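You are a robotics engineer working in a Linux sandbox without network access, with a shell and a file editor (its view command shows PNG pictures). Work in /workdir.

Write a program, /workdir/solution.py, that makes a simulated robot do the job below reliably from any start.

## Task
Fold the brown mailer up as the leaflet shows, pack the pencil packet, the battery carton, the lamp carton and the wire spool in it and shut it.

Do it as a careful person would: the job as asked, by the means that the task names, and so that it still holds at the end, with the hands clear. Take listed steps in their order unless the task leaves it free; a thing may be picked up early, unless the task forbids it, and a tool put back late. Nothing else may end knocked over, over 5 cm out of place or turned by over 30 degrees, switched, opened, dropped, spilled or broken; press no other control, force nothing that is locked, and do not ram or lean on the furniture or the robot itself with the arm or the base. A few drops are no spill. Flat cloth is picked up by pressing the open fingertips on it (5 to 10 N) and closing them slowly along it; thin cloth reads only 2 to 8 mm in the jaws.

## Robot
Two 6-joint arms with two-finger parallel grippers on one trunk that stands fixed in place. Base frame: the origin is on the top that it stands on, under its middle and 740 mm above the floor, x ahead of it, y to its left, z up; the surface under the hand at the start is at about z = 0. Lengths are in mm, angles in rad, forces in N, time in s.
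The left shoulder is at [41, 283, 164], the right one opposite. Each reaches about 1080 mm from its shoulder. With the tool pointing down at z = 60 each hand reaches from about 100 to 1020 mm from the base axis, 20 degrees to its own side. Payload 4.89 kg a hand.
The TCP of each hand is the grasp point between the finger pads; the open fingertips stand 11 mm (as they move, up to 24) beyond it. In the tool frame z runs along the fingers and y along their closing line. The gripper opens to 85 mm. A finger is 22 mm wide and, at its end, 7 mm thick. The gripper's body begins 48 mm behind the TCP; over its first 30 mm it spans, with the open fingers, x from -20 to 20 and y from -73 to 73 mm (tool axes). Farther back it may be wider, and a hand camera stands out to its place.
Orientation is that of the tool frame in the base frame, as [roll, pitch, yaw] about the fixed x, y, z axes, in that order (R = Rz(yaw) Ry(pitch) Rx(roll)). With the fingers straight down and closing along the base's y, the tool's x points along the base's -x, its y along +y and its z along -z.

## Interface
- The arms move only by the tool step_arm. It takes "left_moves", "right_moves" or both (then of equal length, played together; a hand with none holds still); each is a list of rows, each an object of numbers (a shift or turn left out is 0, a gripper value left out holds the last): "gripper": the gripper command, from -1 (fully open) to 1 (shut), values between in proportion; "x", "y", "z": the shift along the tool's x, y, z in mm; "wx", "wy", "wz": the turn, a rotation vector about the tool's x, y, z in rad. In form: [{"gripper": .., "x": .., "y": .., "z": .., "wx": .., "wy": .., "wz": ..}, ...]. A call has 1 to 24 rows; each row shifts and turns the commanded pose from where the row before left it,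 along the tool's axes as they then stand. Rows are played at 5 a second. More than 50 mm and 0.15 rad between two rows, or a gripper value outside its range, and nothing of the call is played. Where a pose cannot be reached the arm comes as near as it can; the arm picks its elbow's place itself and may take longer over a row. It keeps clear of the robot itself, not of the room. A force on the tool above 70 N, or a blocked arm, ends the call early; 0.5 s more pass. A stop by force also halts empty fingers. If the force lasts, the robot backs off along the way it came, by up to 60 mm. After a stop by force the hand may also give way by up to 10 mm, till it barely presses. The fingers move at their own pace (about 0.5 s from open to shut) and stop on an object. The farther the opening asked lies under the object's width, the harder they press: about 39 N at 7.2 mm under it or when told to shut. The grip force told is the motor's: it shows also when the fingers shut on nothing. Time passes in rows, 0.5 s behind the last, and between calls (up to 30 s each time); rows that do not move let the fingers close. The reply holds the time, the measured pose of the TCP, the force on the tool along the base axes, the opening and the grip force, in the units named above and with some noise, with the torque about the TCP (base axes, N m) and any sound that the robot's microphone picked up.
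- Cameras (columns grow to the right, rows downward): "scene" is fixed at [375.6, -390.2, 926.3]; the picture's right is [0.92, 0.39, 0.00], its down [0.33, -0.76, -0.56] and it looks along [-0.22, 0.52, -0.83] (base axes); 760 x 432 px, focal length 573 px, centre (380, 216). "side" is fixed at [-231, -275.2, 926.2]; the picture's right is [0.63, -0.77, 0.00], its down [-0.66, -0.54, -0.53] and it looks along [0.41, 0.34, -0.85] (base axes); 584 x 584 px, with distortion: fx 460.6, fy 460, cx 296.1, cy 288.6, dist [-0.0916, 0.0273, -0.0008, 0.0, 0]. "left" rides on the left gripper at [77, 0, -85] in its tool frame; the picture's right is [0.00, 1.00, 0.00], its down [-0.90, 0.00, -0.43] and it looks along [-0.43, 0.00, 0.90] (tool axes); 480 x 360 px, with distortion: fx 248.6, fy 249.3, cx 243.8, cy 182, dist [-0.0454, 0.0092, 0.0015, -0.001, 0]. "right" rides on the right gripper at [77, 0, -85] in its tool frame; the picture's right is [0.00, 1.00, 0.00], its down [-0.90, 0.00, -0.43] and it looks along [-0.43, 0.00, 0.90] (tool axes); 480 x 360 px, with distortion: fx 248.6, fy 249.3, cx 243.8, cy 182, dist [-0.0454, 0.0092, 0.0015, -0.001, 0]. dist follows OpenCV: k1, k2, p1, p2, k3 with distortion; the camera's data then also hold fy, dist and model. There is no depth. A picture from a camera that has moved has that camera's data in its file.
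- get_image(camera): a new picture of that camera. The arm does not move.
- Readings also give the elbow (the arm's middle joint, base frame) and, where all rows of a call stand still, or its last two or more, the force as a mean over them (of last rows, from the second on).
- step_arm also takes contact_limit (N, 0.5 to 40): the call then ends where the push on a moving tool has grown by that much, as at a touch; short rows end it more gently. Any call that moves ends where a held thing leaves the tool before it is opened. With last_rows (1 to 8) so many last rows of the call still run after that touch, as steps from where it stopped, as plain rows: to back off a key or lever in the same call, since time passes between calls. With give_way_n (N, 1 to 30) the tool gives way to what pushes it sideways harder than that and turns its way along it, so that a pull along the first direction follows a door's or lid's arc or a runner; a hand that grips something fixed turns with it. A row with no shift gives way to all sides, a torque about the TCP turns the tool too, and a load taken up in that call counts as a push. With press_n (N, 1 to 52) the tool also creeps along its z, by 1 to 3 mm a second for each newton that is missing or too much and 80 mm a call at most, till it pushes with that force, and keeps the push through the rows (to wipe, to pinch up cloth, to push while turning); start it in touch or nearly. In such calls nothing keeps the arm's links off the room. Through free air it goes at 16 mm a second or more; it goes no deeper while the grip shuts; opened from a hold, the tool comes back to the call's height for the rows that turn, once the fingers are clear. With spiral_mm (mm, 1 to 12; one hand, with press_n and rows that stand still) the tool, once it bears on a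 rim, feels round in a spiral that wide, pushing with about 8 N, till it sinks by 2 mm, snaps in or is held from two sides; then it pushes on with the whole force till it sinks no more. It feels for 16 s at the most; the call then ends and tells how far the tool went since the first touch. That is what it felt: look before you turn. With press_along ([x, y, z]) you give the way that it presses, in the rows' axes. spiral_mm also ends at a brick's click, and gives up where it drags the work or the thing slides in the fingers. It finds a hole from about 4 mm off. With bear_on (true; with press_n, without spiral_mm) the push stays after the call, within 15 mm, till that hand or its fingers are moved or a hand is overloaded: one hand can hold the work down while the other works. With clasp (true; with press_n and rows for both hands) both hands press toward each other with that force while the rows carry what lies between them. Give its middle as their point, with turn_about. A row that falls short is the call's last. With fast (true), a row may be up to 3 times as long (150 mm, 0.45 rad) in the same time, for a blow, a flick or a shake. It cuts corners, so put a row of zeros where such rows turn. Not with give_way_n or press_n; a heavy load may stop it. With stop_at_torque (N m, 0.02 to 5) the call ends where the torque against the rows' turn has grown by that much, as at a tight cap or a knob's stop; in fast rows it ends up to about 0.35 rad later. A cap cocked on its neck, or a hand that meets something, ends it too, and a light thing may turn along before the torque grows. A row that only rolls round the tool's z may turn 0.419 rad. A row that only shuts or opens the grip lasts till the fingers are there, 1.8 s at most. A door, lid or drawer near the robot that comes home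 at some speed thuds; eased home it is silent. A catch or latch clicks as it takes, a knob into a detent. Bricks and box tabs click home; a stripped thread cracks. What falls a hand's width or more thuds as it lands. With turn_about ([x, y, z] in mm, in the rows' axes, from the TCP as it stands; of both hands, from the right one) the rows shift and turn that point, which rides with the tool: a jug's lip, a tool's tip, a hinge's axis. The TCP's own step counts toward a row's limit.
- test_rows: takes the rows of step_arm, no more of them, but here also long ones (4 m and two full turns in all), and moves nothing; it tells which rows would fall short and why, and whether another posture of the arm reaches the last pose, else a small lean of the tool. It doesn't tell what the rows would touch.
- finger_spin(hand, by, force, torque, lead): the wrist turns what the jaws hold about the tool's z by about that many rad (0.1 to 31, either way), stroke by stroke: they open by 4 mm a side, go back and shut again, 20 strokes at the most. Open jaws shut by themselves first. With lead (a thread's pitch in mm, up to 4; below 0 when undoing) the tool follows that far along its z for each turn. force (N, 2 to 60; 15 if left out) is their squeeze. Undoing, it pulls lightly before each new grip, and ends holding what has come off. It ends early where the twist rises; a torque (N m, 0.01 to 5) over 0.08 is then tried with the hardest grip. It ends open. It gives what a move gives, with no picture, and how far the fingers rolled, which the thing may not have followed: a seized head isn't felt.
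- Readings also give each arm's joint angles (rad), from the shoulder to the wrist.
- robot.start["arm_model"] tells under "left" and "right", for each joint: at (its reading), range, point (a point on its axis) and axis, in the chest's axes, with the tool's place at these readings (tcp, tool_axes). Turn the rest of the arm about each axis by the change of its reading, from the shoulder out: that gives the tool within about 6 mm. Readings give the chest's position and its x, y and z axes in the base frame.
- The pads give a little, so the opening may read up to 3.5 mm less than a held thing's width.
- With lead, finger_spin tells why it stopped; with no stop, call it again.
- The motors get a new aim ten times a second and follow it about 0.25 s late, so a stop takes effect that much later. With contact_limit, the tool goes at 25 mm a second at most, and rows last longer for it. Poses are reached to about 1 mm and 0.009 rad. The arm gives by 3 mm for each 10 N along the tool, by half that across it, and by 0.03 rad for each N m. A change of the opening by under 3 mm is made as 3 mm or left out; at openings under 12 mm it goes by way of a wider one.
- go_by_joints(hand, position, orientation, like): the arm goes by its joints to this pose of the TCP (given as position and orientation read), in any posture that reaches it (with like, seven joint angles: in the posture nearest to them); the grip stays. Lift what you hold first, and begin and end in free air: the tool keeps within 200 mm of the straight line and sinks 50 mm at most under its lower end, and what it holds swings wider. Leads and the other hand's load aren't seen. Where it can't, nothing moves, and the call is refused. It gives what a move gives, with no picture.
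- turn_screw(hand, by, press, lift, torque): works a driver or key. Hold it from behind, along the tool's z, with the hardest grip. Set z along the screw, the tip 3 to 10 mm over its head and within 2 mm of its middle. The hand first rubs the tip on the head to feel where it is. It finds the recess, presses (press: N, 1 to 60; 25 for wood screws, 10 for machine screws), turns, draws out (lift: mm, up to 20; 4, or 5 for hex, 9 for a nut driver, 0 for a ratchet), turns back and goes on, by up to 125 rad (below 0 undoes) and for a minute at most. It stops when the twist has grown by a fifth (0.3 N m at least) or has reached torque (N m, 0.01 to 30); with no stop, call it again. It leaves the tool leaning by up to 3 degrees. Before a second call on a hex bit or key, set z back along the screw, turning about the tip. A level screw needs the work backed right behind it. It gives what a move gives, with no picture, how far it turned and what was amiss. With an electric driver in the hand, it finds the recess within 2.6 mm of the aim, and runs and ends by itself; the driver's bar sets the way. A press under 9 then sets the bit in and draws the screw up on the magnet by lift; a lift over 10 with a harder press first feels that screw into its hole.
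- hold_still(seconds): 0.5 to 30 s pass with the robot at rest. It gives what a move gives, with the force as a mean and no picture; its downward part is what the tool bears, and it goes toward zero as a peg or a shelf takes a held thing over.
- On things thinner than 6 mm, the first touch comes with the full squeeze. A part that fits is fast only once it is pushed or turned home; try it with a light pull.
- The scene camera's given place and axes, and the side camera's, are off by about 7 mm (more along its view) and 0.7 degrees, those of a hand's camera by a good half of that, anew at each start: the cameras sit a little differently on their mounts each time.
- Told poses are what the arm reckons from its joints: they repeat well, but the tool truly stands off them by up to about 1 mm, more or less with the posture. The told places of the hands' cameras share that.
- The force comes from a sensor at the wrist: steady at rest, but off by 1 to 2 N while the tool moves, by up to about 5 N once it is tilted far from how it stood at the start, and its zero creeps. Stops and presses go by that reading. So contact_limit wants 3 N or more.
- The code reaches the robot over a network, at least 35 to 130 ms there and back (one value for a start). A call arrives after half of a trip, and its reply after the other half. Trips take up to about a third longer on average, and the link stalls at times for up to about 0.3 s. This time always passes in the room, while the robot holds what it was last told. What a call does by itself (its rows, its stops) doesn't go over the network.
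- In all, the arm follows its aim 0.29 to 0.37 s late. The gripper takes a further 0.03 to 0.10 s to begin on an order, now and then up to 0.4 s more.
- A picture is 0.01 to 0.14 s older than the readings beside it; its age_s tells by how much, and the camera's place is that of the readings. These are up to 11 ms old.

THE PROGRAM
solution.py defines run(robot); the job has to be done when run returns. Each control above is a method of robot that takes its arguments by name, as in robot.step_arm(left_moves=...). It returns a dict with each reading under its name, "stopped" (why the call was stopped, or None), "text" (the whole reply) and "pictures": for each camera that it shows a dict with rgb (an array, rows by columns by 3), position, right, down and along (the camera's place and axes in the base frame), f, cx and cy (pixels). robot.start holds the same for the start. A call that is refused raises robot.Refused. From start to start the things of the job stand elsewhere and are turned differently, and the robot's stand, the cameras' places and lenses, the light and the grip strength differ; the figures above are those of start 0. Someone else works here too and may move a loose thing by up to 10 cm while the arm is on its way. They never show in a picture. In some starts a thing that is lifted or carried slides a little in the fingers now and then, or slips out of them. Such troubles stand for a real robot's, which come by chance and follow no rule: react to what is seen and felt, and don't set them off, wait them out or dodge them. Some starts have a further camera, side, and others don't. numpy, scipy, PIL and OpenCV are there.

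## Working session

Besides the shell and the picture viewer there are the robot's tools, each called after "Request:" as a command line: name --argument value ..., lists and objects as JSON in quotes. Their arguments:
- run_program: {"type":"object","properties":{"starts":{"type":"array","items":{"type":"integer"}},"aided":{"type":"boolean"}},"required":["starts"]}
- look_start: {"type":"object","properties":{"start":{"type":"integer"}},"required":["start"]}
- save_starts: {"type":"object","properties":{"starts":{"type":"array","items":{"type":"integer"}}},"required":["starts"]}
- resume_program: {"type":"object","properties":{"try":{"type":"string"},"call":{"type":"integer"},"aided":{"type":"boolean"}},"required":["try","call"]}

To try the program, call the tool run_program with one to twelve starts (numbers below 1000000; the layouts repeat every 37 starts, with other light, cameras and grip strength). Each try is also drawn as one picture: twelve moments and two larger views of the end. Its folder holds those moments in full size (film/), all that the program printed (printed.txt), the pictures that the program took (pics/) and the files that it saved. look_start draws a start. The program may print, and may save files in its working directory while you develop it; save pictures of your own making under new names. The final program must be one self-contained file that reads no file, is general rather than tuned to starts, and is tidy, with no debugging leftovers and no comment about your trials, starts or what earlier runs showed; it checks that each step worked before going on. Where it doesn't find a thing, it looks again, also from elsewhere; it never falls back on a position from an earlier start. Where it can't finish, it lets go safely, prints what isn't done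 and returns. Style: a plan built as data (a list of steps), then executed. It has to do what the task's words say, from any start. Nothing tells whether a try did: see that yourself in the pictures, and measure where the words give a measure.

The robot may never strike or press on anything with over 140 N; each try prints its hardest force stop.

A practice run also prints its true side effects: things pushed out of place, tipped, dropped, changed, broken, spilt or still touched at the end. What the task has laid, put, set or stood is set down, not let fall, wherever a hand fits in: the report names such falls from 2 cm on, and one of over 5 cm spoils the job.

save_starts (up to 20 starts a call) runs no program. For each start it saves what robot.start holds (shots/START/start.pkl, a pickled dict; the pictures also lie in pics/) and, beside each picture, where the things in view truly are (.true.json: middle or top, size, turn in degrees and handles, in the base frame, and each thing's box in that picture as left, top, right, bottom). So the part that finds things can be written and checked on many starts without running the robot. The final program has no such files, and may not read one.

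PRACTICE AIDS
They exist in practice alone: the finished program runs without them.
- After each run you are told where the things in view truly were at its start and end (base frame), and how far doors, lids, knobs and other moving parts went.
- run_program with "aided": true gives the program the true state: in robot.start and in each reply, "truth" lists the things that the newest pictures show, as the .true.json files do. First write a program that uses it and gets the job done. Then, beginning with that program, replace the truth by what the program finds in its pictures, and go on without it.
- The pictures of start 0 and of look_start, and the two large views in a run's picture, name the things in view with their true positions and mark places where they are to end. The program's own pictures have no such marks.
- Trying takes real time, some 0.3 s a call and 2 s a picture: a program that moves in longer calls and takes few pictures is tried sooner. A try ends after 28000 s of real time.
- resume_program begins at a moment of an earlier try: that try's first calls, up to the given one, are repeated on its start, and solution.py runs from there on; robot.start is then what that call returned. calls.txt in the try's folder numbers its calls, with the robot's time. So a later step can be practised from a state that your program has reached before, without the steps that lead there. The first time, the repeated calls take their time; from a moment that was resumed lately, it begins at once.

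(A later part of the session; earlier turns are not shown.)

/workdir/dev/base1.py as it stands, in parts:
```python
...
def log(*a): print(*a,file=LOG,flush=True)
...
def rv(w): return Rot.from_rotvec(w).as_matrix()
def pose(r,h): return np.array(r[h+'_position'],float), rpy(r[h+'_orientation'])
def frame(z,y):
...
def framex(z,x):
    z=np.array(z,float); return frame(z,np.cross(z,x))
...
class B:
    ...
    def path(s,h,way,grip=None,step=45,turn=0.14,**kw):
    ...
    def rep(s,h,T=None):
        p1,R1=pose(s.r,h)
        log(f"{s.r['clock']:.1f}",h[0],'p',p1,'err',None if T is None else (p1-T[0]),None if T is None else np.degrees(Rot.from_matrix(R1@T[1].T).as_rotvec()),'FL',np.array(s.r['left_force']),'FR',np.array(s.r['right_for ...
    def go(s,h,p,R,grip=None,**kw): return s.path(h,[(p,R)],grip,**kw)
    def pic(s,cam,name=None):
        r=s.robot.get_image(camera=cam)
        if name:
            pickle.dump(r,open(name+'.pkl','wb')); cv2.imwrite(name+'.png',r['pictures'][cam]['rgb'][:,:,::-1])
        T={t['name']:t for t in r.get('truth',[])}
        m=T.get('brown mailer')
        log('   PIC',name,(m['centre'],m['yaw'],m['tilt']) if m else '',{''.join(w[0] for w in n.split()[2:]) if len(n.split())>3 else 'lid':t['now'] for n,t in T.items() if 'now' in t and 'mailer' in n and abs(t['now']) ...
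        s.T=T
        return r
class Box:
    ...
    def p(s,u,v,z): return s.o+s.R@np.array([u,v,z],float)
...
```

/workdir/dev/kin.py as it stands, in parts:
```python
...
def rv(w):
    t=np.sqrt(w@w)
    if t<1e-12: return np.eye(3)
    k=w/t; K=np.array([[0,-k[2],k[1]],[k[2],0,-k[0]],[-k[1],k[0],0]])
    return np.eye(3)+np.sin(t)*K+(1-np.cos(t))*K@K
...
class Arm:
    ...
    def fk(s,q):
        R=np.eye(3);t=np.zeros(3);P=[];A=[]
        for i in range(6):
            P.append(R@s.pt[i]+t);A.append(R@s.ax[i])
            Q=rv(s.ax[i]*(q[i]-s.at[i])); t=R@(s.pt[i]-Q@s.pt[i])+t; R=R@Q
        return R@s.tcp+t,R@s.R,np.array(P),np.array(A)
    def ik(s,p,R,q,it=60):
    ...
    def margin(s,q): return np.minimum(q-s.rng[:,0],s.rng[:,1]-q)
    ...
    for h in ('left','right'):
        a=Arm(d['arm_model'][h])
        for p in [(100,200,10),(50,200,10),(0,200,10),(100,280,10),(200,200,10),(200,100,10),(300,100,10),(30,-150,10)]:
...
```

View /workdir/tmp/a2.png

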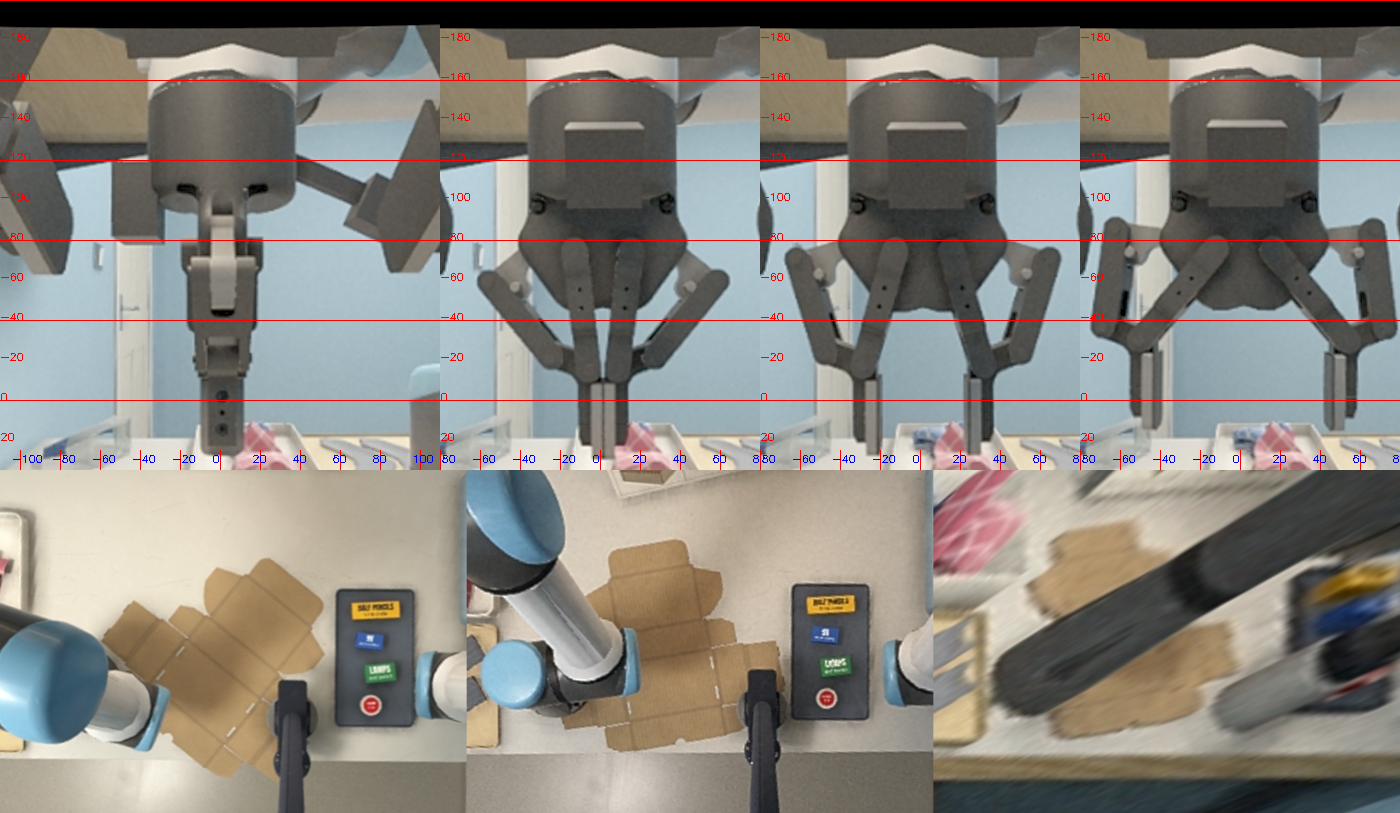

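```bash
cd /workdir; cat dev/base1.py > solution.py; cat >> solution.py <<'E'
def run(robot):
    b=B(robot)
    b.go('left',[400,400,340],D)
    b.path('right',[([540,-200,340],D),([330,-100,330],D),([300,100,250],D)],grip=1)
    b.pic('right'); b.pic('side')
    m=b.T['brown mailer']; X=Box(*m['centre'][:2],m['yaw']+90)
    def tr():
        T={t['name']:t for t in b.r.get('truth',[])}; m=T.get('brown mailer'); log('    ',(m['centre'],m['yaw']) if m else None, b.r['right_ft_torque'])
    b.go('right',X.p(120,0,50),X.R@D)
    b.go('right',X.p(120,0,20),X.R@D,contact_limit=4,step=3)
    b.r=robot.step_arm(right_moves=[{}]*3,press_n=8); b.rep('right');tr()
    for i in range(4):
        b.r=robot.step_arm(right_moves=[{'x':-5}]*3,press_n=8); b.rep('right');tr()
    b.pic('side')
    for i in range(2):
        b.r=robot.step_arm(right_moves=[{'x':-5}]*3,press_n=20); b.rep('right');tr()
    b.pic('side')
    b.r=robot.step_arm(right_moves=[{'z':-30},{'gripper':-1},{}]); b.rep('right');tr()
    b.r=robot.step_arm(right_moves=[{'z':3}]*20,contact_limit=4); b.rep('right');tr()
    for i in range(2):
        b.r=robot.step_arm(right_moves=[{'wz':-.05}]*3,press_n=8); b.rep('right');tr()
    b.pic('side')
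    for i in range(2):
        b.r=robot.step_arm(right_moves=[{'y':-5}]*3,press_n=8); b.rep('right');tr()
    b.pic('side','side')
E
```

```text
(no output)
```

Request:
run_program --starts '[15]' --aided true

```text
start 15: the program ran to its end; ended at 32 s after 23 calls; force stops 0; side effects: kit box lid is still touched; picture: runs/008_start15/film.png
truly, at the start (base frame, mm): brown mailer middle [50.0, 188.0, 2.0], turned -80.0 degrees; pencil packet middle [210.0, -141.0, 13.0], turned -88.0 degrees; brown mailer inside top [54.0, 189.0, 3.0], turned -80.0 degrees; battery carton middle [148.0, -128.0, 14.0], turned -96.0 degrees; lamp carton middle [85.0, -149.0, 13.0], turned -85.0 degrees; wire spool middle [20.0, -131.0, 14.0], turned -91.0 degrees; mailer leaflet middle [572.0, 107.0, 133.0], turned -77.0 degrees; calculator middle [620.0, -475.0, 10.0], turned -102.0 degrees; orange t-shirt middle [359.0, -441.0, 39.0], its own corners (two of the hem, then the upper outer ends) [[419.0, -417.0, 5.0], [368.0, -464.0, 5.0], [251.0, -430.0, 5.0], [334.0, -402.0, 5.0]], the middle of its top edge [343.0, -419.0, 80.0], 17% lying open; wind scoop middle [589.0, -136.0, 713.0], turned -1.0 degrees
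truly, at the end (base frame, mm): brown mailer middle [98.0, 176.0, 2.0], turned -81.0 degrees; pencil packet middle [210.0, -141.0, 13.0], turned -88.0 degrees; brown mailer inside top [102.0, 177.0, 3.0], turned -81.0 degrees; battery carton middle [148.0, -128.0, 14.0], turned -96.0 degrees; lamp carton middle [85.0, -149.0, 13.0], turned -85.0 degrees; wire spool middle [20.0, -131.0, 14.0], turned -91.0 degrees; brown mailer lid middle [275.0, 205.0, 2.0], turned to 0.0 degrees (shut 90.0, open 0.0); brown mailer right lid wing middle [294.0, 97.0, 2.0], turned to 0.2 degrees (shut 90.0, open 0.0); brown mailer tuck flap middle [359.0, 219.0, 2.0], turned to 0.3 degrees (shut 90.0, open 0.0); brown mailer back wall middle [187.0, 191.0, 2.0], turned to -0.0 degrees (shut 90.0, open 0.0); brown mailer right back ear middle [206.0, 71.0, 2.0], turned to 0.1 degrees (shut 90.0, open 0.0); brown mailer left lid wing middle [258.0, 314.0, 2.0], turned to 0.1 degrees (shut 90.0, open 0.0); brown mailer right outer wall middle [119.0, 48.0, 2.0], turned to 0.0 degrees (shut 90.0, open 0.0); brown mailer right wall top middle [125.0, 13.0, 2.0], turned to 0.0 degrees (shut 90.0, open 0.0); brown mailer right inner wall middle [131.0, -20.0, 2.0], turned to -0.0 degrees (shut 90.0, open 0.0); brown mailer left outer wall middle [77.0, 304.0, 2.0], turned to -0.0 degrees (shut 90.0, open 0.0)
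truly, parts that move: brown mailer tuck flap turns from 90 (shut) to 0 (open) degrees: -0 at the start, -0 to 0.3 on the way, 0.3 at the end; brown mailer left lid wing turns from 90 (shut) to 0 (open) degrees: 0 at the start, 0 to 0.1 on the way, 0.1 at the end; brown mailer lid turns from 90 (shut) to 0 (open) degrees: -0 at the start, -0 to -0 on the way, 0 at the end; brown mailer right lid wing turns from 90 (shut) to 0 (open) degrees: 0 at the start, 0 to 0.2 on the way, 0.2 at the end; brown mailer right back ear turns from 90 (shut) to 0 (open) degrees: 0 at the start, 0 to 0.1 on the way, 0.1 at the end; brown mailer back wall turns from 90 (shut) to 0 (open) degrees: -0 at the start, -0 to -0 on the way, -0 at the end; brown mailer right outer wall turns from 90 (shut) to 0 (open) degrees: -0 at the start, -0 to -0 on the way, 0 at the end; brown mailer right wall top turns from 90 (shut) to 0 (open) degrees: 0 at the start, 0 to 0 on the way, 0 at the end
```

```bash
cd /workdir; dev/L | sed -E 's/ err (\[[^]]*\] \[[^]]*\]|None None) FL \[[^]]*\]//' | cut -c1-120
```

```text
2.3 l p [400.  399.8 339.9] FR [-0.6  0.1  0.2] w 85.3  
6.3 r p [299.7  99.8 250.2] FR [ 0.2 -0.7  0.4] w 0.0  
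   PIC None ([50.0, 188.0, 2.0], -80.0, 0) {}
   PIC None ([50.0, 188.0, 2.0], -80.0, 0) {}
8.3 r p [197.  185.3  93.4] FR [ 0.  -0.4  0.2] w 0.0  
11.1 r p [197.  185.4  63.8] FR [0.3 0.3 0.2] w 0.0  
12.5 r p [197.2 185.7  55. ] FR [-0.4 -0.5 -0.2] w 0.0  
     ([50.0, 188.0, 2.0], -80.0) [0.07, -0.06, 0.01]
13.9 r p [211.8 187.   45.5] FR [-0.6 -0.6  0.4] w 0.0  
     ([50.0, 188.0, 2.0], -80.0) [0.07, -0.08, 0.0]
15.3 r p [227.2 190.1  35.4] FR [ 0.  -0.3  0.3] w 0.0  
     ([50.0, 188.0, 2.0], -80.0) [0.04, -0.02, 0.0]
16.7 r p [241.  192.1  26.9] FR [-1.3  0.6  1.7] w 0.0  
     ([50.0, 188.0, 2.0], -80.0) [-0.11, -0.02, 0.0]
18.0 r p [255.9 194.2  26.8] FR [-2.9 -0.6  6.6] w 0.0  
     ([60.0, 190.0, 2.0], -80.0) [0.01, 0.11, 0.01]
   PIC None ([60.0, 190.0, 2.0], -80.0, 0) {}
19.6 r p [270.  197.   26.5] FR [-7.5 -1.1 17.4] w 0.0  
     ([74.0, 192.0, 2.0], -80.0) [-0.02, 0.21, 0.02]
20.9 r p [284.1 198.9  26.5] FR [-8.7 -1.7 20.7] w 0.0  
     ([88.0, 194.0, 2.0], -80.0) [0.04, 0.17, 0.0]
   PIC None ([88.0, 194.0, 2.0], -80.0, 0) {}
23.1 r p [286.5 197.7  47.6] FR [-0.2 -0.1 -1. ] w 84.7  
     ([88.0, 194.0, 2.0], -80.0) [0.02, -0.04, -0.01]
26.4 r p [286.3 198.1  13.8] FR [-0.2 -0.6  1.8] w 85.3 stopped in row 13 (right hand): the force on the tool change 
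     ([88.0, 194.0, 2.0], -80.0) [0.04, -0.04, -0.02]
27.8 r p [286.7 198.5  13.6] FR [-0.6 -0.6  6.6] w 85.5  
     ([89.0, 193.0, 2.0], -80.0) [0.09, -0.04, -0.2]
29.2 r p [286.6 198.2  13.4] FR [-0.8 -0.3  7.5] w 85.5  
     ([89.0, 193.0, 2.0], -80.0) [0.06, -0.09, -0.24]
   PIC None ([89.0, 193.0, 2.0], -80.0, 0) {}
30.7 r p [292.9 186.1  12.9] FR [-2.3  3.3  8.2] w 86.4  
     ([94.0, 185.0, 2.0], -80.0) [0.13, 0.1, -0.03]
32.1 r p [298.5 172.7  12.8] FR [-2.7  3.8  8. ] w 86.4  
     ([98.0, 176.0, 2.0], -81.0) [0.15, -0.02, -0.04]
   PIC side ([98.0, 176.0, 2.0], -81.0, 0) {}
```

```bash
cd /workdir; cat dev/base1.py > solution.py; cat >> solution.py <<'E'
def run(robot):
    b=B(robot); X=Box(159,208,-8.8)
    def tip(v,z,al=90,side=1):
        al=np.radians(al); zz=np.array([0,np.cos(al),-np.sin(al)]); R=framex(zz,[0,-1,-0.01])
        return X.p(*(np.array([190,v,z])-24*zz+side*11*R[:,0])),X.R@R
    def arc(a,r,al,side=1): a=np.radians(a); return tip(-87-r*np.cos(a)-side*1.5*np.sin(a),1.5+r*np.sin(a)-side*1.5*np.cos(a),al,side)
    def tr(s=''):
        log(s,[t['now'] for t in b.r['truth'] if t['name'].endswith('right lid wing')])
    b.pic('right')
    b.path('right',[tip(-150,80,90),tip(-70,80,90,-1),tip(-70,40,90,-1)],step=20);tr()
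    for a in (70,45,20,0):
        W=[tip(-70,40,90,-1)]+[arc(x,40,90,-1) for x in np.arange(90,a-1,-5)]
        b.path('right',W,step=12); tr('at')
        b.path('right',W[::-1],step=15); tr('rest')
    b.path('right',[tip(-70,80,90,-1),tip(-150,80,90),tip(-150,18,45)],step=20);tr()
    for a in (90,120,180):
        W=[tip(-150,18,45),tip(-125,18,45)]+[arc(x,42,max(45,min(90,x-10))) for x in np.arange(30,a+1,7.5)]
        b.path('right',W,step=12); tr('at')
        b.path('right',W[::-1],step=15); tr('rest')
E
```

```text
(no output)
```

Request:
resume_program --try "runs/007_start2" --call 60 --aided true

```text
start 2: the program ran to its end; ended at 245 s after 18 calls; force stops 0; side effects: kit box lid is still touched; picture: runs/009_start2/film.png
truly, at the start (base frame, mm): brown mailer middle [158.0, 210.0, 2.0], turned -99.0 degrees; pencil packet middle [211.0, -168.0, 13.0], turned -87.0 degrees; brown mailer inside top [162.0, 209.0, 3.0], turned -99.0 degrees; battery carton middle [149.0, -156.0, 14.0], turned -95.0 degrees; lamp carton middle [86.0, -178.0, 13.0], turned -84.0 degrees; wire spool middle [21.0, -159.0, 14.0], turned -90.0 degrees; mailer leaflet middle [551.0, 135.0, 133.0], turned -109.0 degrees; brown mailer tuck flap middle [420.0, 169.0, 2.0], turned to -0.0 degrees (shut 90.0, open 0.0); brown mailer lid middle [335.0, 182.0, 2.0], turned to -0.0 degrees (shut 90.0, open 0.0); brown mailer left lid wing middle [353.0, 291.0, 2.0], turned to 0.0 degrees (shut 90.0, open 0.0); brown mailer right lid wing middle [319.0, 73.0, 2.0], turned to 0.0 degrees (shut 90.0, open 0.0); calculator middle [620.0, -475.0, 10.0], turned -102.0 degrees; brown mailer back wall middle [248.0, 196.0, 2.0], turned to -0.0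 degrees (shut 90.0, open 0.0); brown mailer left back ear middle [265.0, 316.0, 2.0], turned to 0.0 degrees (shut 90.0, open 0.0); brown mailer right back ear middle [227.0, 76.0, 2.0], turned to 0.0 degrees (shut 90.0, open 0.0); orange t-shirt middle [359.0, -441.0, 39.0], its own corners (two of the hem, then the upper outer ends) [[419.0, -417.0, 5.0], [368.0, -464.0, 5.0], [251.0, -430.0, 5.0], [334.0, -402.0, 5.0]], the middle of its top edge [343.0, -419.0, 80.0], 17% lying open
truly, at the end (base frame, mm): brown mailer middle [159.0, 208.0, 2.0], turned -99.0 degrees; pencil packet middle [211.0, -168.0, 13.0], turned -87.0 degrees; brown mailer inside top [163.0, 207.0, 3.0], turned -99.0 degrees; battery carton middle [149.0, -156.0, 14.0], turned -95.0 degrees; lamp carton middle [86.0, -178.0, 13.0], turned -84.0 degrees; wire spool middle [21.0, -159.0, 14.0], turned -90.0 degrees; brown mailer left lid wing middle [355.0, 289.0, 2.0], turned to 0.9 degrees (shut 90.0, open 0.0); brown mailer lid middle [336.0, 180.0, 1.0], turned to 0.1 degrees (shut 90.0, open 0.0); brown mailer right lid wing middle [324.0, 95.0, 25.0], turned to 93.9 degrees (shut 90.0, open 0.0); brown mailer left back ear middle [267.0, 314.0, 2.0], turned to 0.9 degrees (shut 90.0, open 0.0); brown mailer right back ear middle [228.0, 74.0, 2.0], turned to 0.0 degrees (shut 90.0, open 0.0); brown mailer tuck flap middle [421.0, 166.0, 2.0], turned to 0.2 degrees (shut 90.0, open 0.0); brown mailer back wall middle [249.0, 194.0, 2.0], turned to -0.1 degrees (shut 90.0, open 0.0); brown mailer left outer wall middle [180.0, 336.0, 2.0], turned to 0.4 degrees (shut 90.0, open 0.0); brown mailer right wall top middle [133.0, 45.0, 2.0], turned to -0.0 degrees (shut 90.0, open 0.0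); brown mailer right inner wall middle [128.0, 11.0, 2.0], turned to -0.0 degrees (shut 90.0, open 0.0)
truly, parts that move: brown mailer tuck flap turns from 90 (shut) to 0 (open) degrees: -0 at the start, -0 to 0.2 on the way, 0.2 at the end; brown mailer lid turns from 90 (shut) to 0 (open) degrees: -0 at the start, -0 to 0.1 on the way, 0.1 at the end; brown mailer left lid wing turns from 90 (shut) to 0 (open) degrees: 0 at the start, 0 to 0.9 on the way, 0.9 at the end; brown mailer right lid wing turns from 90 (shut) to 0 (open) degrees: 0 at the start, 0 to 172 on the way, 93.9 at the end; brown mailer back wall turns from 90 (shut) to 0 (open) degrees: -0 at the start, -0.1 to -0 on the way, -0.1 at the end; brown mailer left back ear turns from 90 (shut) to 0 (open) degrees: 0 at the start, 0 to 0.9 on the way, 0.9 at the end; brown mailer right back ear turns from 90 (shut) to 0 (open) degrees: 0 at the start, 0 to 0 on the way, 0 at the end; brown mailer left outer wall turns from 90 (shut) to 0 (open) degrees: -0 at the start, -0 to 0.7 on the way, 0.4 at the end
```

```bash
cd /workdir; dev/L | sed -E 's/p \[[^]]*\] err (\[[^]]*\] \[[^]]*\]|None None) FL \[[^]]*\]//' | cut -c1-120 | paste - - 
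```

```text
   PIC None ([159.0, 208.0, 2.0], -99.0, 0) {'llw': 0.9, 'rlw': 94.2, 'lbe': 0.9}	183.9 r  FR [0.5 0.2 0.2] w 0.0  
 [94.2]	186.3 r  FR [ 0.5  0.4 -0.3] w 0.0  
at [70.9]	188.5 r  FR [ 0.5  0.1 -0.4] w 0.0  
rest [75.1]	191.7 r  FR [1.3 1.  0.1] w 0.0  
at [45.9]	194.9 r  FR [ 0.4 -0.1 -0.5] w 0.0  
rest [73.5]	199.1 r  FR [0.8 0.2 1. ] w 0.0  
at [20.8]	203.2 r  FR [ 0.8 -0.4  0.2] w 0.0  
rest [51.0]	208.2 r  FR [ 0.5 -0.2  2.2] w 0.0  
at [-0.0]	213.2 r  FR [1.1 0.  0. ] w 0.0  
rest [29.8]	216.8 r  FR [ 1.6 -2.5 -0.1] w 0.0  
 [29.8]	221.2 r  FR [ 0.4 -1.7 -0.1] w 0.0  
at [90.9]	224.4 r  FR [ 1.5 -2.9 -0.2] w 0.0  
rest [48.8]	228.6 r  FR [ 0.5 -1.4  0.7] w 0.0  
at [119.9]	232.7 r  FR [ 2.  -2.3 -0.4] w 0.0  
rest [50.2]	239.3 r  FR [-1.4 -2.4 11.8] w 0.0  
at [172.0]	244.9 r  FR [ 1.8 -2.6 -1.3] w 0.0  
rest [93.9]	
```

```bash
cd /workdir
cat > dev/localsim.py <<'E'
import numpy as np, mujoco, pickle, cv2, json, glob
from scipy.spatial.transform import Rotation as Rot
from scipy.spatial import ConvexHull
from kin import Arm, rv
H=('left','right')
def mir(P): return [(u,-v) for u,v in P]
def rect(u0,u1,v0,v1): return [(u0,v0),(u1,v0),(u1,v1),(u0,v1)]
FE=[(-62,94.5),(-62,146),(-64,148),(-103,148),(-116,124),(-117.5,94.5)]
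BE=[(63,95),(63,146),(65,148.5),(105,148.5),(118.5,125),(120,95)]
WG=[(125.5,87),(128,98),(141,115),(158,129),(175,139.5),(211,139.5),(230,87)]
# name,parent,hinge point,axis,polygon,length
PAN=[('front wall','base',(-59,0),(0,1),rect(-119.5,-59,-93,93),186),
     ('back wall','base',(59.3,0),(0,-1),rect(59.3,122.4,-93.5,93.5),187),
     ('lid','back wall',(122.4,0),(0,-1),rect(122.4,237,-87,87),172),
     ('tuck flap','lid',(237,0),(0,-1),[(237,-80),(270,-80),(284,-74),(291,-58),(291,58),(284,74),(270,80),(237,80)],160)]
for n,s in (('left',1),('right',-1)):
    f=(lambda P:P) if s>0 else mir
    PAN+=[(n+' front ear','front wall',(-90,s*94.5),(s,0),f(FE),56),(n+' back ear','back wall',(91,s*95),(s,0),f(BE),56),
      (n+' lid wing','lid',(178,s*87),(s,0),f(WG),105),(n+' outer wall','base',(0,s*98.2),(s,0),f(rect(-60,60,98.2,161)),118),
      (n+' wall top',n+' outer wall',(0,s*161),(s,0),f(rect(-56,56,161,168.5)),112),
      (n+' inner wall',n+' wall top',(0,s*168.5),(s,0),f([(-56,168.5),(56,168.5),(54,228.5),(-54,228.5)]),112)]
ITEMS={'pencil packet':((94,32,17),(215,-165),-87,.03),'battery carton':((53,30,19),(153,-153),-95,.045),'lamp carton':((60,36,18),(90,-175),-84,.015),'wire spool':((40,40,19),(25,-157),-90,.02)}
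def S(a): return ' '.join('%.6g'%x for x in np.ravel(a))
def M(a): return S(np.array(a,float)/1000)
def xml(x,y,psi,kf):
    assets=[]
    def geom(n,poly,o):
        V=[(u-o[0],v-o[1],z) for u,v in poly for z in (-1.5,1.5)]
        area=ConvexHull(np.array(poly)).volume
        P=np.array(poly)
        if len(poly)==4 and abs(np.ptp(P[:,0])*np.ptp(P[:,1])-area)<1:
            c=P.mean(0)-o; g=f'type="box" pos="{M([c[0],c[1],0])}" size="{M([np.ptp(P[:,0])/2,np.ptp(P[:,1])/2,1.5])}"'
        else:
            assets.append(f'<mesh name="{n}" vertex="{M(V)}"/>'); g=f'type="mesh" mesh="{n}"'
        return f'<geom name="{n}" {g} mass="{area*0.46e-6}" rgba=".75 .58 .36 1" contype="1" conaffinity="7"/>'
    def kids(p,o):
        t=''
        for n,par,h,a,poly,L in PAN:
            if par==p:
                k=0.38*L/1000*kf
                t+=f'<body name="{n}" pos="{M([h[0]-o[0],h[1]-o[1],0])}"><joint name="{n}" axis="{a[0]} {a[1]} 0" stiffness="{k}" damping="{k*0.03}" frictionloss="{k*0.175}" solreffriction="0.004 1" solimpfriction="0.999 0.9999 0.001" armature="2e-5" range="-100 170" solreflimit="0.004 1" solimplimit="0.99 0.999 0.001"/>'+geom(n,poly,np.array(h))+kids(n,h)+'</body>'
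        return t
    q=Rot.from_rotvec([0,0,np.radians(psi)]).as_quat()[[3,0,1,2]]
    card=f'<body name="base" pos="{M([x,y,1.5])}" quat="{S(q)}"><freejoint/>'+geom('base',rect(-59,59.3,-98.2,98.2),np.zeros(2))+kids('base',(0,0))+'</body>'
    g='';eq='';act=''
    assets.append('<mesh name="palm" vertex="%s"/>'%M([(sx*15,sy*yy,z) for sx in(1,-1) for sy in(1,-1) for yy,z in((36,-98),(42,-80),(26,-50),(10,-47))]))
    for i,h in enumerate(H):
        c=f'contype="{8<<i}" conaffinity="1" priority="1" friction="0.7" rgba="{.25+.2*i} .25 {.45-.2*i} 1" mass="0.02"'
        fing=''
        for s,sn in((1,'a'),(-1,'b')):
            fing+=f'<body name="{h}{sn}" gravcomp="1"><joint name="{h}{sn}" type="slide" axis="0 {s} 0" range="0 0.0426" armature="0.3" damping="60"/>'
            for gn,sz in(('pad',(11,3.75,18.75)),('brk',(8,3,17)),('fol',(14,14,6))): fing+=f'<geom name="{h} {gn}{sn}" type="box" size="{M(sz)}" {c}/>'
            fing+='</body>'
            for gn,sz in(('lnk',(19,6,33)),('cpl',(12,6.5,28))): fing+=f'<geom name="{h} {gn}{sn}" type="box" size="{M(sz)}" {c}/>'
        g+=f'''<body name="{h}m" mocap="true" pos="0 0 {1+i}"/><body name="{h}f" pos="0 0 {1+i}" gravcomp="1"><freejoint/><inertial pos="0 0 0" mass="20" diaginertia="1 1 1"/>
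<body name="{h}g" gravcomp="1"><joint name="{h}x" type="slide" axis="1 0 0" stiffness="6700" damping="150" armature="0.5"/><joint name="{h}y" type="slide" axis="0 1 0" stiffness="6700" damping="150" armature="0.5"/><joint name="{h}z" type="slide" axis="0 0 1" stiffness="3300" damping="110" armature="0.5"/>
<geom name="{h} body" type="cylinder" size="0.038 0.03" pos="0 0 -0.125" {c}/><geom name="{h} wrist" type="cylinder" size="0.04 0.07" pos="0 0 -0.22" {c}/><geom name="{h} palm" type="mesh" mesh="palm" {c}/>
<geom name="{h} rear" type="box" size="0.0125 0.018 0.021" pos="-0.0425 0 -0.101" {c}/><geom name="{h} cam" type="box" size="0.014 0.018 0.013" pos="0.081 0 -0.096" euler="0 -25 0" {c}/><geom name="{h} stalk" type="box" size="0.02 0.005 0.005" pos="0.053 0 -0.109" euler="0 -25 0" {c}/>{fing}</body></body>'''
        eq+=f'<weld body1="{h}m" body2="{h}f" solref="0.01 1" solimp="0.99 0.999 0.001"/><joint joint1="{h}a" joint2="{h}b" solref="0.004 1"/>'
        act+=f'<position name="{h}" joint="{h}a" kp="21600" forcerange="-78 78"/>'
    for n,s in(('left',1),('right',-1)):
        eq+=f'<joint name="{n}0" joint1="{n} outer wall" polycoef="1.5708 0 0 0 0" active="false" solref="0.02 1"/><joint name="{n}1" joint1="{n} wall top" polycoef="1.5708 0 0 0 0" active="false" solref="0.02 1"/><joint name="{n}2" joint1="{n} inner wall" polycoef="1.5708 0 0 0 0" active="false" solref="0.02 1"/>'
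    it=''
    for n,(sz,p,yaw,m) in ITEMS.items():
        sh=f'type="cylinder" size="0.02 0.0095"' if 'spool' in n else f'type="box" size="{M(np.array(sz)/2)}"'
        it+=f'<body name="{n}" pos="{M([p[0],p[1],sz[2]/2])}" euler="0 0 {yaw}"><freejoint/><geom name="{n}" {sh} mass="{m}" condim="4" contype="1" conaffinity="7" rgba=".2 .6 .3 1"/></body>'
    return f'''<mujoco><option timestep="0.001" integrator="implicitfast" cone="elliptic" impratio="5"><flag midphase="disable" multiccd="enable"/></option>
<default><geom friction="0.42" solref="0.003 1" solimp="0.998 0.9999 0.0005"/></default><asset>{''.join(assets)}</asset>
<worldbody><geom name="table" type="plane" size="1 1 1" contype="2" conaffinity="24"/>{card}{g}{it}</worldbody><equality>{eq}</equality><actuator>{act}</actuator></mujoco>'''
def segd(a,b,c,d):
    u,v,w=b-a,d-c,a-c; A,B,C,Dd,E=u@u+1e-9,u@v,v@v+1e-9,u@w,v@w; den=A*C-B*B
    s=np.clip((B*E-C*Dd)/den,0,1) if den>1e-6 else 0.
    t=np.clip((B*s+E)/C,0,1); s=np.clip((B*t-Dd)/A,0,1)
    return np.linalg.norm(w+s*u-t*v)
def caps(arm,q,h):
    p,R,P,A=arm.fk(q); n=(P[1]-P[0]); n/=np.linalg.norm(n); T=lambda *l:p+R@np.array(l,float)
    e=P[2]-131*n; w2=(P[5]-P[4])/100
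    return {'base':(P[0]-[0,0,164],P[0]+[0,0,20],66),'shoulder':(P[0],P[1]+20*n,60),'upper':(P[1],P[2],50),'elbow':(e+20*n,e+140*n,55),'fore':(e,P[3],38),
     'w1':(P[3]-20*n,P[3]+120*n,40),'w2':(P[4]-20*w2,P[4]+100*w2,40),'w3':(P[5]-20*R[:,2],T(0,0,-125),40),'cam':(T(80,-5,-97),T(80,5,-97),21),'rear':(T(-38,0,-110),T(-38,0,-92),20),
     'knuck':(T(0,-48,-68),T(0,48,-68),20),'fing':(T(0,0,-50),T(0,0,10),14)}
POLE={'pole':(np.array([0,0,80.]),np.array([-110,0,800.]),24),'polebase':(np.array([0,0,0.]),np.array([0,0,60.]),50),'bracket':(np.array([-70,0,90.]),np.array([30,0,90.]),28)}
def leaflets():
    L=[]
    for f in sorted(glob.glob('/workdir/shots/*/pics/000_side.true.json')):
        for t in json.load(open(f))['things']:
            if t['name']=='mailer leaflet': L.append((*t['centre'][:2],np.radians(t['yaw']+90)))
    return np.array(L)
LEAF=leaflets()
def leafd(P):
    d=P[:,None,:2]-LEAF[None,:,:2]; c,s=np.cos(LEAF[:,2]),np.sin(LEAF[:,2]); u=d[...,0]*c+d[...,1]*s; v=-d[...,0]*s+d[...,1]*c; z=P[:,2:3]
    t=np.clip(((u+96)*96+z*265)/(96**2+265**2),0,1); du=u+96-96*t; dz=z-265*t
    inside=(du>0)&(z<265)
    return np.hypot(np.where(inside,0,np.hypot(du,dz)),np.maximum(abs(v)-210,0)).min(1)
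SELF=[(a,b) for a in('w2','w3','cam','rear','knuck','fing') for b in('base','shoulder','upper')]+[('w1','base'),('w1','shoulder'),('cam','fore'),('w3','fore'),('cam','w1')]
def clearance(arms,q):
    C={h:caps(arms[h],q[h],h) for h in H}; out={}
    def put(k,v,n):
        if v<out.get(k,(1e9,))[0]: out[k]=(v,n)
    for a,(p,r,ra) in C['left'].items():
        for b,(s,t,rb) in C['right'].items():
            if np.abs(p+r-s-t).max()<900: put('arms',segd(p,r,s,t)-ra-rb,a+'-'+b)
    for h in H:
        c=C[h]
        for a,b in SELF: put('self',segd(*c[a][:2],*c[b][:2])-c[a][2]-c[b][2],h[0]+':'+a+'-'+b)
        for a,(p,r,ra) in c.items():
            if a in('base','shoulder'): continue
            for b,(s,t,rb) in POLE.items(): put('pole',segd(p,r,s,t)-ra-rb,h[0]+':'+a)
            put('leaf',leafd(np.linspace(p,r,5)).min()-ra,h[0]+':'+a)
            if a not in('fing','knuck'): put('table',min(p[2],r[2])-ra,h[0]+':'+a)
            for pt in(p,r): put('shelf',np.hypot(max(405-pt[0],0),max(650-pt[2],0))-ra,h[0]+':'+a)
        mg=np.degrees(arms[h].margin(q[h])); put('joint',mg.min(),h[0]+':'+str(mg.argmin()))
        put('wrist',np.degrees(min(abs(q[h][4]),np.pi-abs(q[h][4]))),h[0])
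    return out
LIM=dict(arms=25,self=20,pole=20,leaf=15,table=15,shelf=20,joint=4,wrist=15)
class Refused(Exception): pass
class LocalRobot:
    Refused=Refused
    def __init__(s,x,y,psi,start=0,kf=1,seed=None,err=0,check=True):
        s.m=m=mujoco.MjModel.from_xml_string(xml(x,y,psi,kf)); s.d=d=mujoco.MjData(m); s.check=check
        st=pickle.load(open(f'/workdir/shots/{start}/start.pkl','rb')); s.rng=np.random.default_rng(seed)
        s.arms={h:Arm(st['arm_model'][h]) for h in H}; s.q={h:s.arms[h].at.copy() for h in H}
        s.cmd={h:(np.array(st[h+'_position']),Rot.from_euler('xyz',st[h+'_orientation']).as_matrix()) for h in H}
        s.act={h:s.cmd[h] for h in H}; s.gap={h:85.2 for h in H}; s.gapa=dict(s.gap); s.err=err; s.off={h:s.rng.uniform(-1,1,3)*err for h in H}
        s.J={n:m.joint(n) for n,*_ in PAN}; s.adr=np.array([j.qposadr[0] for j in s.J.values()]); s.smax=np.zeros(len(PAN)); s.frames=[]; s.touch={}; s.worst={}; s.sound=[]; s.film=None; s.peak={h:0 for h in H}
        for h in H:
            a=m.body(h+'f').jntadr[0]; a=m.jnt_qposadr[a]; d.qpos[a:a+3]=(s.cmd[h][0]+s.off[h])/1000; d.qpos[a+3:a+7]=Rot.from_matrix(s.cmd[h][1]).as_quat()[[3,0,1,2]]
            d.joint(h+'a').qpos=d.joint(h+'b').qpos=0.0426
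        s.w0={h:-1 for h in H}; s.tick(s.cmd); s.start=s.reply(); s.start['arm_model']=st['arm_model']; s.start['pictures']={}
    def shape(s,h):
        w=s.d.joint(h+'a').qpos[0]*2000
        if abs(w-s.w0[h])<0.05: return
        s.w0[h]=w; m=s.m; dy=37-(85.4-w)/2; jz=-77.8+np.sqrt(57.5**2-dy*dy); tip=jz+44.5; jy=13.2+dy
        an=np.radians(-7+46*(85.4-w)/85.4); top=np.array([30.6+31.8*np.cos(an),-83.8+31.8*np.sin(an)])
        for sg,n in((1,'a'),(-1,'b')):
            for g,p in(('pad',(3.75,tip-18.75)),('brk',(10.3,tip-21)),('fol',(16,jz-2))): m.geom(f'{h} {g}{n}').pos=np.array([0,sg*p[0],p[1]])/1000
            for g,a,b in(('lnk',np.array([13.2,-77.8]),np.array([jy,jz])),('cpl',top,np.array([jy+18,jz-6.5]))):
                c=(a+b)/2; t=-sg*np.arctan2(*(b-a)); G=m.geom(f'{h} {g}{n}'); G.pos=np.array([0,sg*c[0],c[1]])/1000; G.quat=[np.cos(t/2),np.sin(t/2),0,0]
        m.geom_sameframe[:]=0
    def force(s,h):
        d=s.d; return s.act[h][1]@np.array([d.joint(h+'x').qpos[0]*6700,d.joint(h+'y').qpos[0]*6700,d.joint(h+'z').qpos[0]*3300])
    def tick(s,aim):
        m,d=s.m,s.d
        for i,h in enumerate(H):
            p,R=s.act[h]; e=R.T@aim[h][1]; w=np.array([e[2,1]-e[1,2],e[0,2]-e[2,0],e[1,0]-e[0,1]])/2
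            s.act[h]=(p+(aim[h][0]-p)*0.09,R@rv(w*0.09)); d.mocap_pos[i]=(s.act[h][0]+s.off[h])/1000; mujoco.mju_mat2Quat(d.mocap_quat[i],s.act[h][1].ravel())
            s.gapa[h]+=np.clip(s.gap[h]-s.gapa[h],-1.7,1.7); d.ctrl[i]=(s.gapa[h] if s.gapa[h]>0.1 else -7)/2000; s.shape(h)
        mujoco.mj_step(m,d,10)
        th=np.degrees(d.qpos[s.adr]); sp=np.degrees(m.qpos_spring[s.adr]); Y=30.7+0.613*s.smax
        f=th-sp>Y; new=np.where(f,th-Y,sp); over=new>s.smax; new=np.where(over,(th-30.7)/1.613,new); new=np.where(f,np.maximum(new,sp),sp)
        new=np.minimum(new,th+np.maximum(Y/2,30)); s.smax=np.maximum(s.smax,new); m.qpos_spring[s.adr]=np.radians(new)
        for n,sg in(('left',1),('right',-1)):
            if not d.eq_active[m.equality(n+'0').id] and d.joint(n+' inner wall').qpos[0]+d.joint(n+' wall top').qpos[0]>2.9:
                b=d.body(n+' inner wall'); B=d.body('base'); t=B.xmat.reshape(3,3).T@(b.xpos+b.xmat.reshape(3,3)@[0,sg*.06,0]-B.xpos)*1000
                if abs(sg*t[1]-90.7)<1.5 and abs(d.joint(n+' outer wall').qpos[0]-1.57)<0.1:
                    for k in '012': d.eq_active[m.equality(n+k).id]=1
                    s.sound.append('a click')
        if round(d.time*100)%5==0:
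            for h in H: s.peak[h]=max(s.peak[h],np.linalg.norm(s.force(h)))
            for g1,g2 in d.contact.geom:
                a,b=m.geom(g1).name,m.geom(g2).name
                if (m.geom_contype[g1]>=8)!=(m.geom_contype[g2]>=8):
                    if m.geom_contype[g2]>=8: a,b=b,a
                    s.touch.setdefault(b,set()).add(a[0]+a.split()[1][:3])
        if s.film is not None and round(d.time*100)%20==0: s.film.append(s.snap())
    def snap(s): return (s.d.time,s.d.geom_xpos.copy(),s.d.geom_xmat.copy(),dict(s.q))
    def angles(s): return {n:np.degrees(s.d.qpos[j.qposadr[0]]) for n,j in s.J.items()}
    def truth(s):
        T=[]
        for n,b in [('brown mailer','base')]+[(n,n) for n in ITEMS]:
            B=s.d.body(b); R=B.xmat.reshape(3,3)
            T.append(dict(name=n,centre=list(B.xpos*1000),yaw=np.degrees(np.arctan2(R[1,0],R[0,0]))-(90 if b=='base' else 0),tilt=np.degrees(np.arccos(min(1,R[2,2])))))
        return T+[dict(name='brown mailer '+n,now=a) for n,a in s.angles().items()]
    def reply(s,stopped=None):
        r=dict(stopped=stopped,clock=s.d.time,truth=s.truth(),text='\n'.join('sound: '+x for x in s.sound),pictures={}); s.sound=[]
        for h in H:
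            B=s.d.body(h+'g'); r[h+'_position']=list(B.xpos*1000-s.off[h]); r[h+'_orientation']=list(Rot.from_matrix(B.xmat.reshape(3,3)).as_euler('xyz'))
            r[h+'_force']=list(s.force(h)); r[h+'_gripper_width']=s.d.joint(h+'a').qpos[0]*2000; r[h+'_finger_force']=abs(s.d.actuator_force[H.index(h)])/2
        return r
    def kin(s):
        for h in H:
            s.q[h],e=s.arms[h].ik(*s.cmd[h],s.q[h])
            if e>0.003: s.worst['IK']=(-1,h)
        for k,v in clearance(s.arms,s.q).items():
            if v[0]<s.worst.get(k,(LIM[k],))[0]: s.worst[k]=v
    def step_arm(s,left_moves=None,right_moves=None,contact_limit=None):
        rows=dict(left=left_moves,right=right_moves); n=max(len(r or []) for r in rows.values()); assert 1<=n<=24 and all(r is None or len(r)==n for r in rows.values())
        f0={h:s.force(h) for h in H}; stopped=None
        for i in range(n):
            a=dict(s.cmd); dl={}
            for h in H:
                r=rows[h][i] if rows[h] else {}
                t=np.array([r.get(k,0) for k in 'xyz']); w=np.array([r.get(k,0) for k in('wx','wy','wz')]); assert t@t<=2500.1 and w@w<=0.02251,(t,w)
                dl[h]=(a[h][1]@t,w)
                if 'gripper' in r: assert -1<=r['gripper']<=1; s.gap[h]=(1-r['gripper'])*42.6
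            N=20 if not contact_limit else max(20,int(max(np.linalg.norm(dl[h][0]) for h in H)*4))
            for k in range(1,N+1):
                s.cmd={h:(a[h][0]+dl[h][0]*k/N,a[h][1]@rv(dl[h][1]*k/N)) for h in H}; s.tick(s.cmd)
                for h in H:
                    if contact_limit and rows[h] and np.linalg.norm(s.force(h)-f0[h])>contact_limit:
                        stopped=f'stopped in row {i+1}: the force on the tool changed by as much as was asked'; f=s.force(h)-f0[h]
                        s.cmd[h]=(s.d.body(h+'g').xpos*1000-s.off[h]-f/np.linalg.norm(f)*0.3,s.cmd[h][1])
                    if np.linalg.norm(s.force(h))>70: stopped='stopped: force above 70 N'
                if stopped: break
            if s.check and any(np.abs(dl[h][0]).max()+np.abs(dl[h][1]).max()>0 for h in H): s.kin()
            if stopped: break
        for k in range(70): s.tick(s.cmd)
        return s.reply(stopped)
    def hold_still(s,seconds):
        for k in range(int(seconds*100)): s.tick(s.cmd)
        return s.reply()
    def get_image(s,camera): return dict(truth=s.truth(),pictures={},stopped=None,text='')
    def report(s):
        t=' '.join(f"{k}<{','.join(sorted(v))}>" for k,v in s.touch.items()); w=' '.join(f'{k}={v[0]:.0f}({v[1]})' for k,v in s.worst.items()); pk='F%.0f/%.0f'%tuple(s.peak.values())
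        s.touch={}; s.worst={}; s.peak={h:0 for h in H}; return pk+' '+t+('  !! '+w if w else '')
    def save(s): return pickle.dumps(({k:v for k,v in s.__dict__.items() if k not in('J','film')}))
    @staticmethod
    def load(b):
        s=LocalRobot.__new__(LocalRobot); s.__dict__.update(pickle.loads(b)); s.J={n:s.m.joint(n) for n,*_ in PAN}; s.film=None; s.start=dict(s.start,**s.reply()); return s
    def draw(s,snap,at,az,el,scale=1.1,W=400,Hh=330,arms=False):
        t,X,R,q=snap; m=s.m; az,el=np.radians(az),np.radians(el)
        f=-np.array([np.cos(az)*np.cos(el),np.sin(az)*np.cos(el),np.sin(el)]); r=np.cross(f,[0,0,1]); r/=np.linalg.norm(r); C=np.array([r,np.cross(f,r),f])
        im=np.full((Hh,W,3),235,np.uint8); zb=np.full((Hh,W),1e9); ids=np.zeros((Hh,W),int); objs=[]
        ring=np.array([(np.cos(a),np.sin(a)) for a in np.arange(12)*np.pi/6])
        for g in range(1,m.ngeom):
            sz=m.geom_size[g]
            if m.geom_type[g]==6: V=np.array([(a,b,c) for a in(1,-1) for b in(1,-1) for c in(1,-1)])*sz
            elif m.geom_type[g]==5: V=np.array([(*(p*sz[0]),c*sz[1]) for p in ring for c in(1,-1)])
            else: k=m.geom_dataid[g]; V=m.mesh_vert[m.mesh_vertadr[k]:m.mesh_vertadr[k]+m.mesh_vertnum[k]]
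            objs.append(((V@R[g].reshape(3,3).T+X[g])*1000,m.geom_rgba[g][:3]*255))
        if arms:
            ico=np.array([(a,b,c) for a in(1,0,-1) for b in(1,0,-1) for c in(1,0,-1) if a or b or c],float); ico/=np.linalg.norm(ico,axis=1)[:,None]
            for h in H:
                for n,(a,b,rr) in list(caps(s.arms[h],q[h],h).items())[:7]+list(POLE.items()): objs.append((np.vstack([a+ico*rr,b+ico*rr]),np.array([170,190,210])))
        for k,(V,col) in enumerate(objs):
            P=(V-at)@C.T*scale+[W/2,Hh/2,0]; E=ConvexHull(P).equations
            x0,y0=np.maximum(np.floor(P.min(0)[:2]).astype(int),0); x1,y1=np.minimum(np.ceil(P.max(0)[:2]).astype(int),[W,Hh])
            if x1<=x0 or y1<=y0: continue
            mask=np.zeros((Hh,W),np.uint8); cv2.fillConvexPoly(mask,cv2.convexHull((P[:,:2]*16).astype(np.int32)),1,shift=4)
            E=np.unique(E[E[:,2]<-0.02].round(5),axis=0); xx,yy=np.meshgrid(np.arange(x0,x1),np.arange(y0,y1))
            Z=-(xx[...,None]*E[:,0]+yy[...,None]*E[:,1]+E[:,3])/E[:,2]; i=Z.argmax(-1); z=Z.max(-1); sl=np.s_[y0:y1,x0:x1]
            ok=(mask[sl]>0)&(z<zb[sl]); zb[sl][ok]=z[ok]; ids[sl][ok]=k+1; im[sl][ok]=np.clip((0.75+0.45*(E[:,:3]@[-.4,-.6,-.7]))[i][ok][:,None]*col,0,255)
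        im[1:][ids[1:]!=ids[:-1]]=40; im[:,1:][ids[:,1:]!=ids[:,:-1]]=40
        cv2.putText(im,'%.1f'%t,(4,14),0,.45,(200,0,0)); return im[:,:,::-1]
E
cat > dev/t0.py <<'E'
import sys,time; sys.path.insert(0,'/workdir/dev')
from localsim import *
t=time.time(); r=LocalRobot(158,210,-8.8); r.hold_still(2); print(time.time()-t, r.truth()[0])
D=np.diag([-1.,1,-1]); A=r.arms
for pr in ([197,185,93],[197,185,27],[168,209,50]):
    q={'left':A['left'].ik(np.array([400,400,340.]),D,A['left'].at)[0],'right':A['right'].ik(np.array(pr,float),rv(np.array([0,0,.14]))@D,A['right'].at)[0]}
    print(clearance(A,q)['arms'])
r.step_arm(left_moves=[{'gripper':1},{},{}]); r.kin()
cv2.imwrite('/workdir/tmp/a.png',np.hstack([r.draw(r.snap(),np.array([200,100,200]),180,40,.35,arms=True),r.draw(r.snap(),np.array([515,220,360]),180,0,1.5),r.draw(r.snap(),np.array([535,-167,360]),180,0,1.5)]))
E
python3 dev/t0.py
```

```text
0.3199961185455322 {'name': 'brown mailer', 'centre': [np.float64(157.99999996814162), np.float64(209.99999994043972), np.float64(1.4999920563657456)], 'yaw': np.float64(-98.79999453274048), 'tilt': np.float64(0.0)}
(np.float64(6.049390166285292), 'shoulder-knuck')
(np.float64(19.871812808296795), 'shoulder-cam')
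(np.float64(-16.514983162701682), 'shoulder-w3')
```

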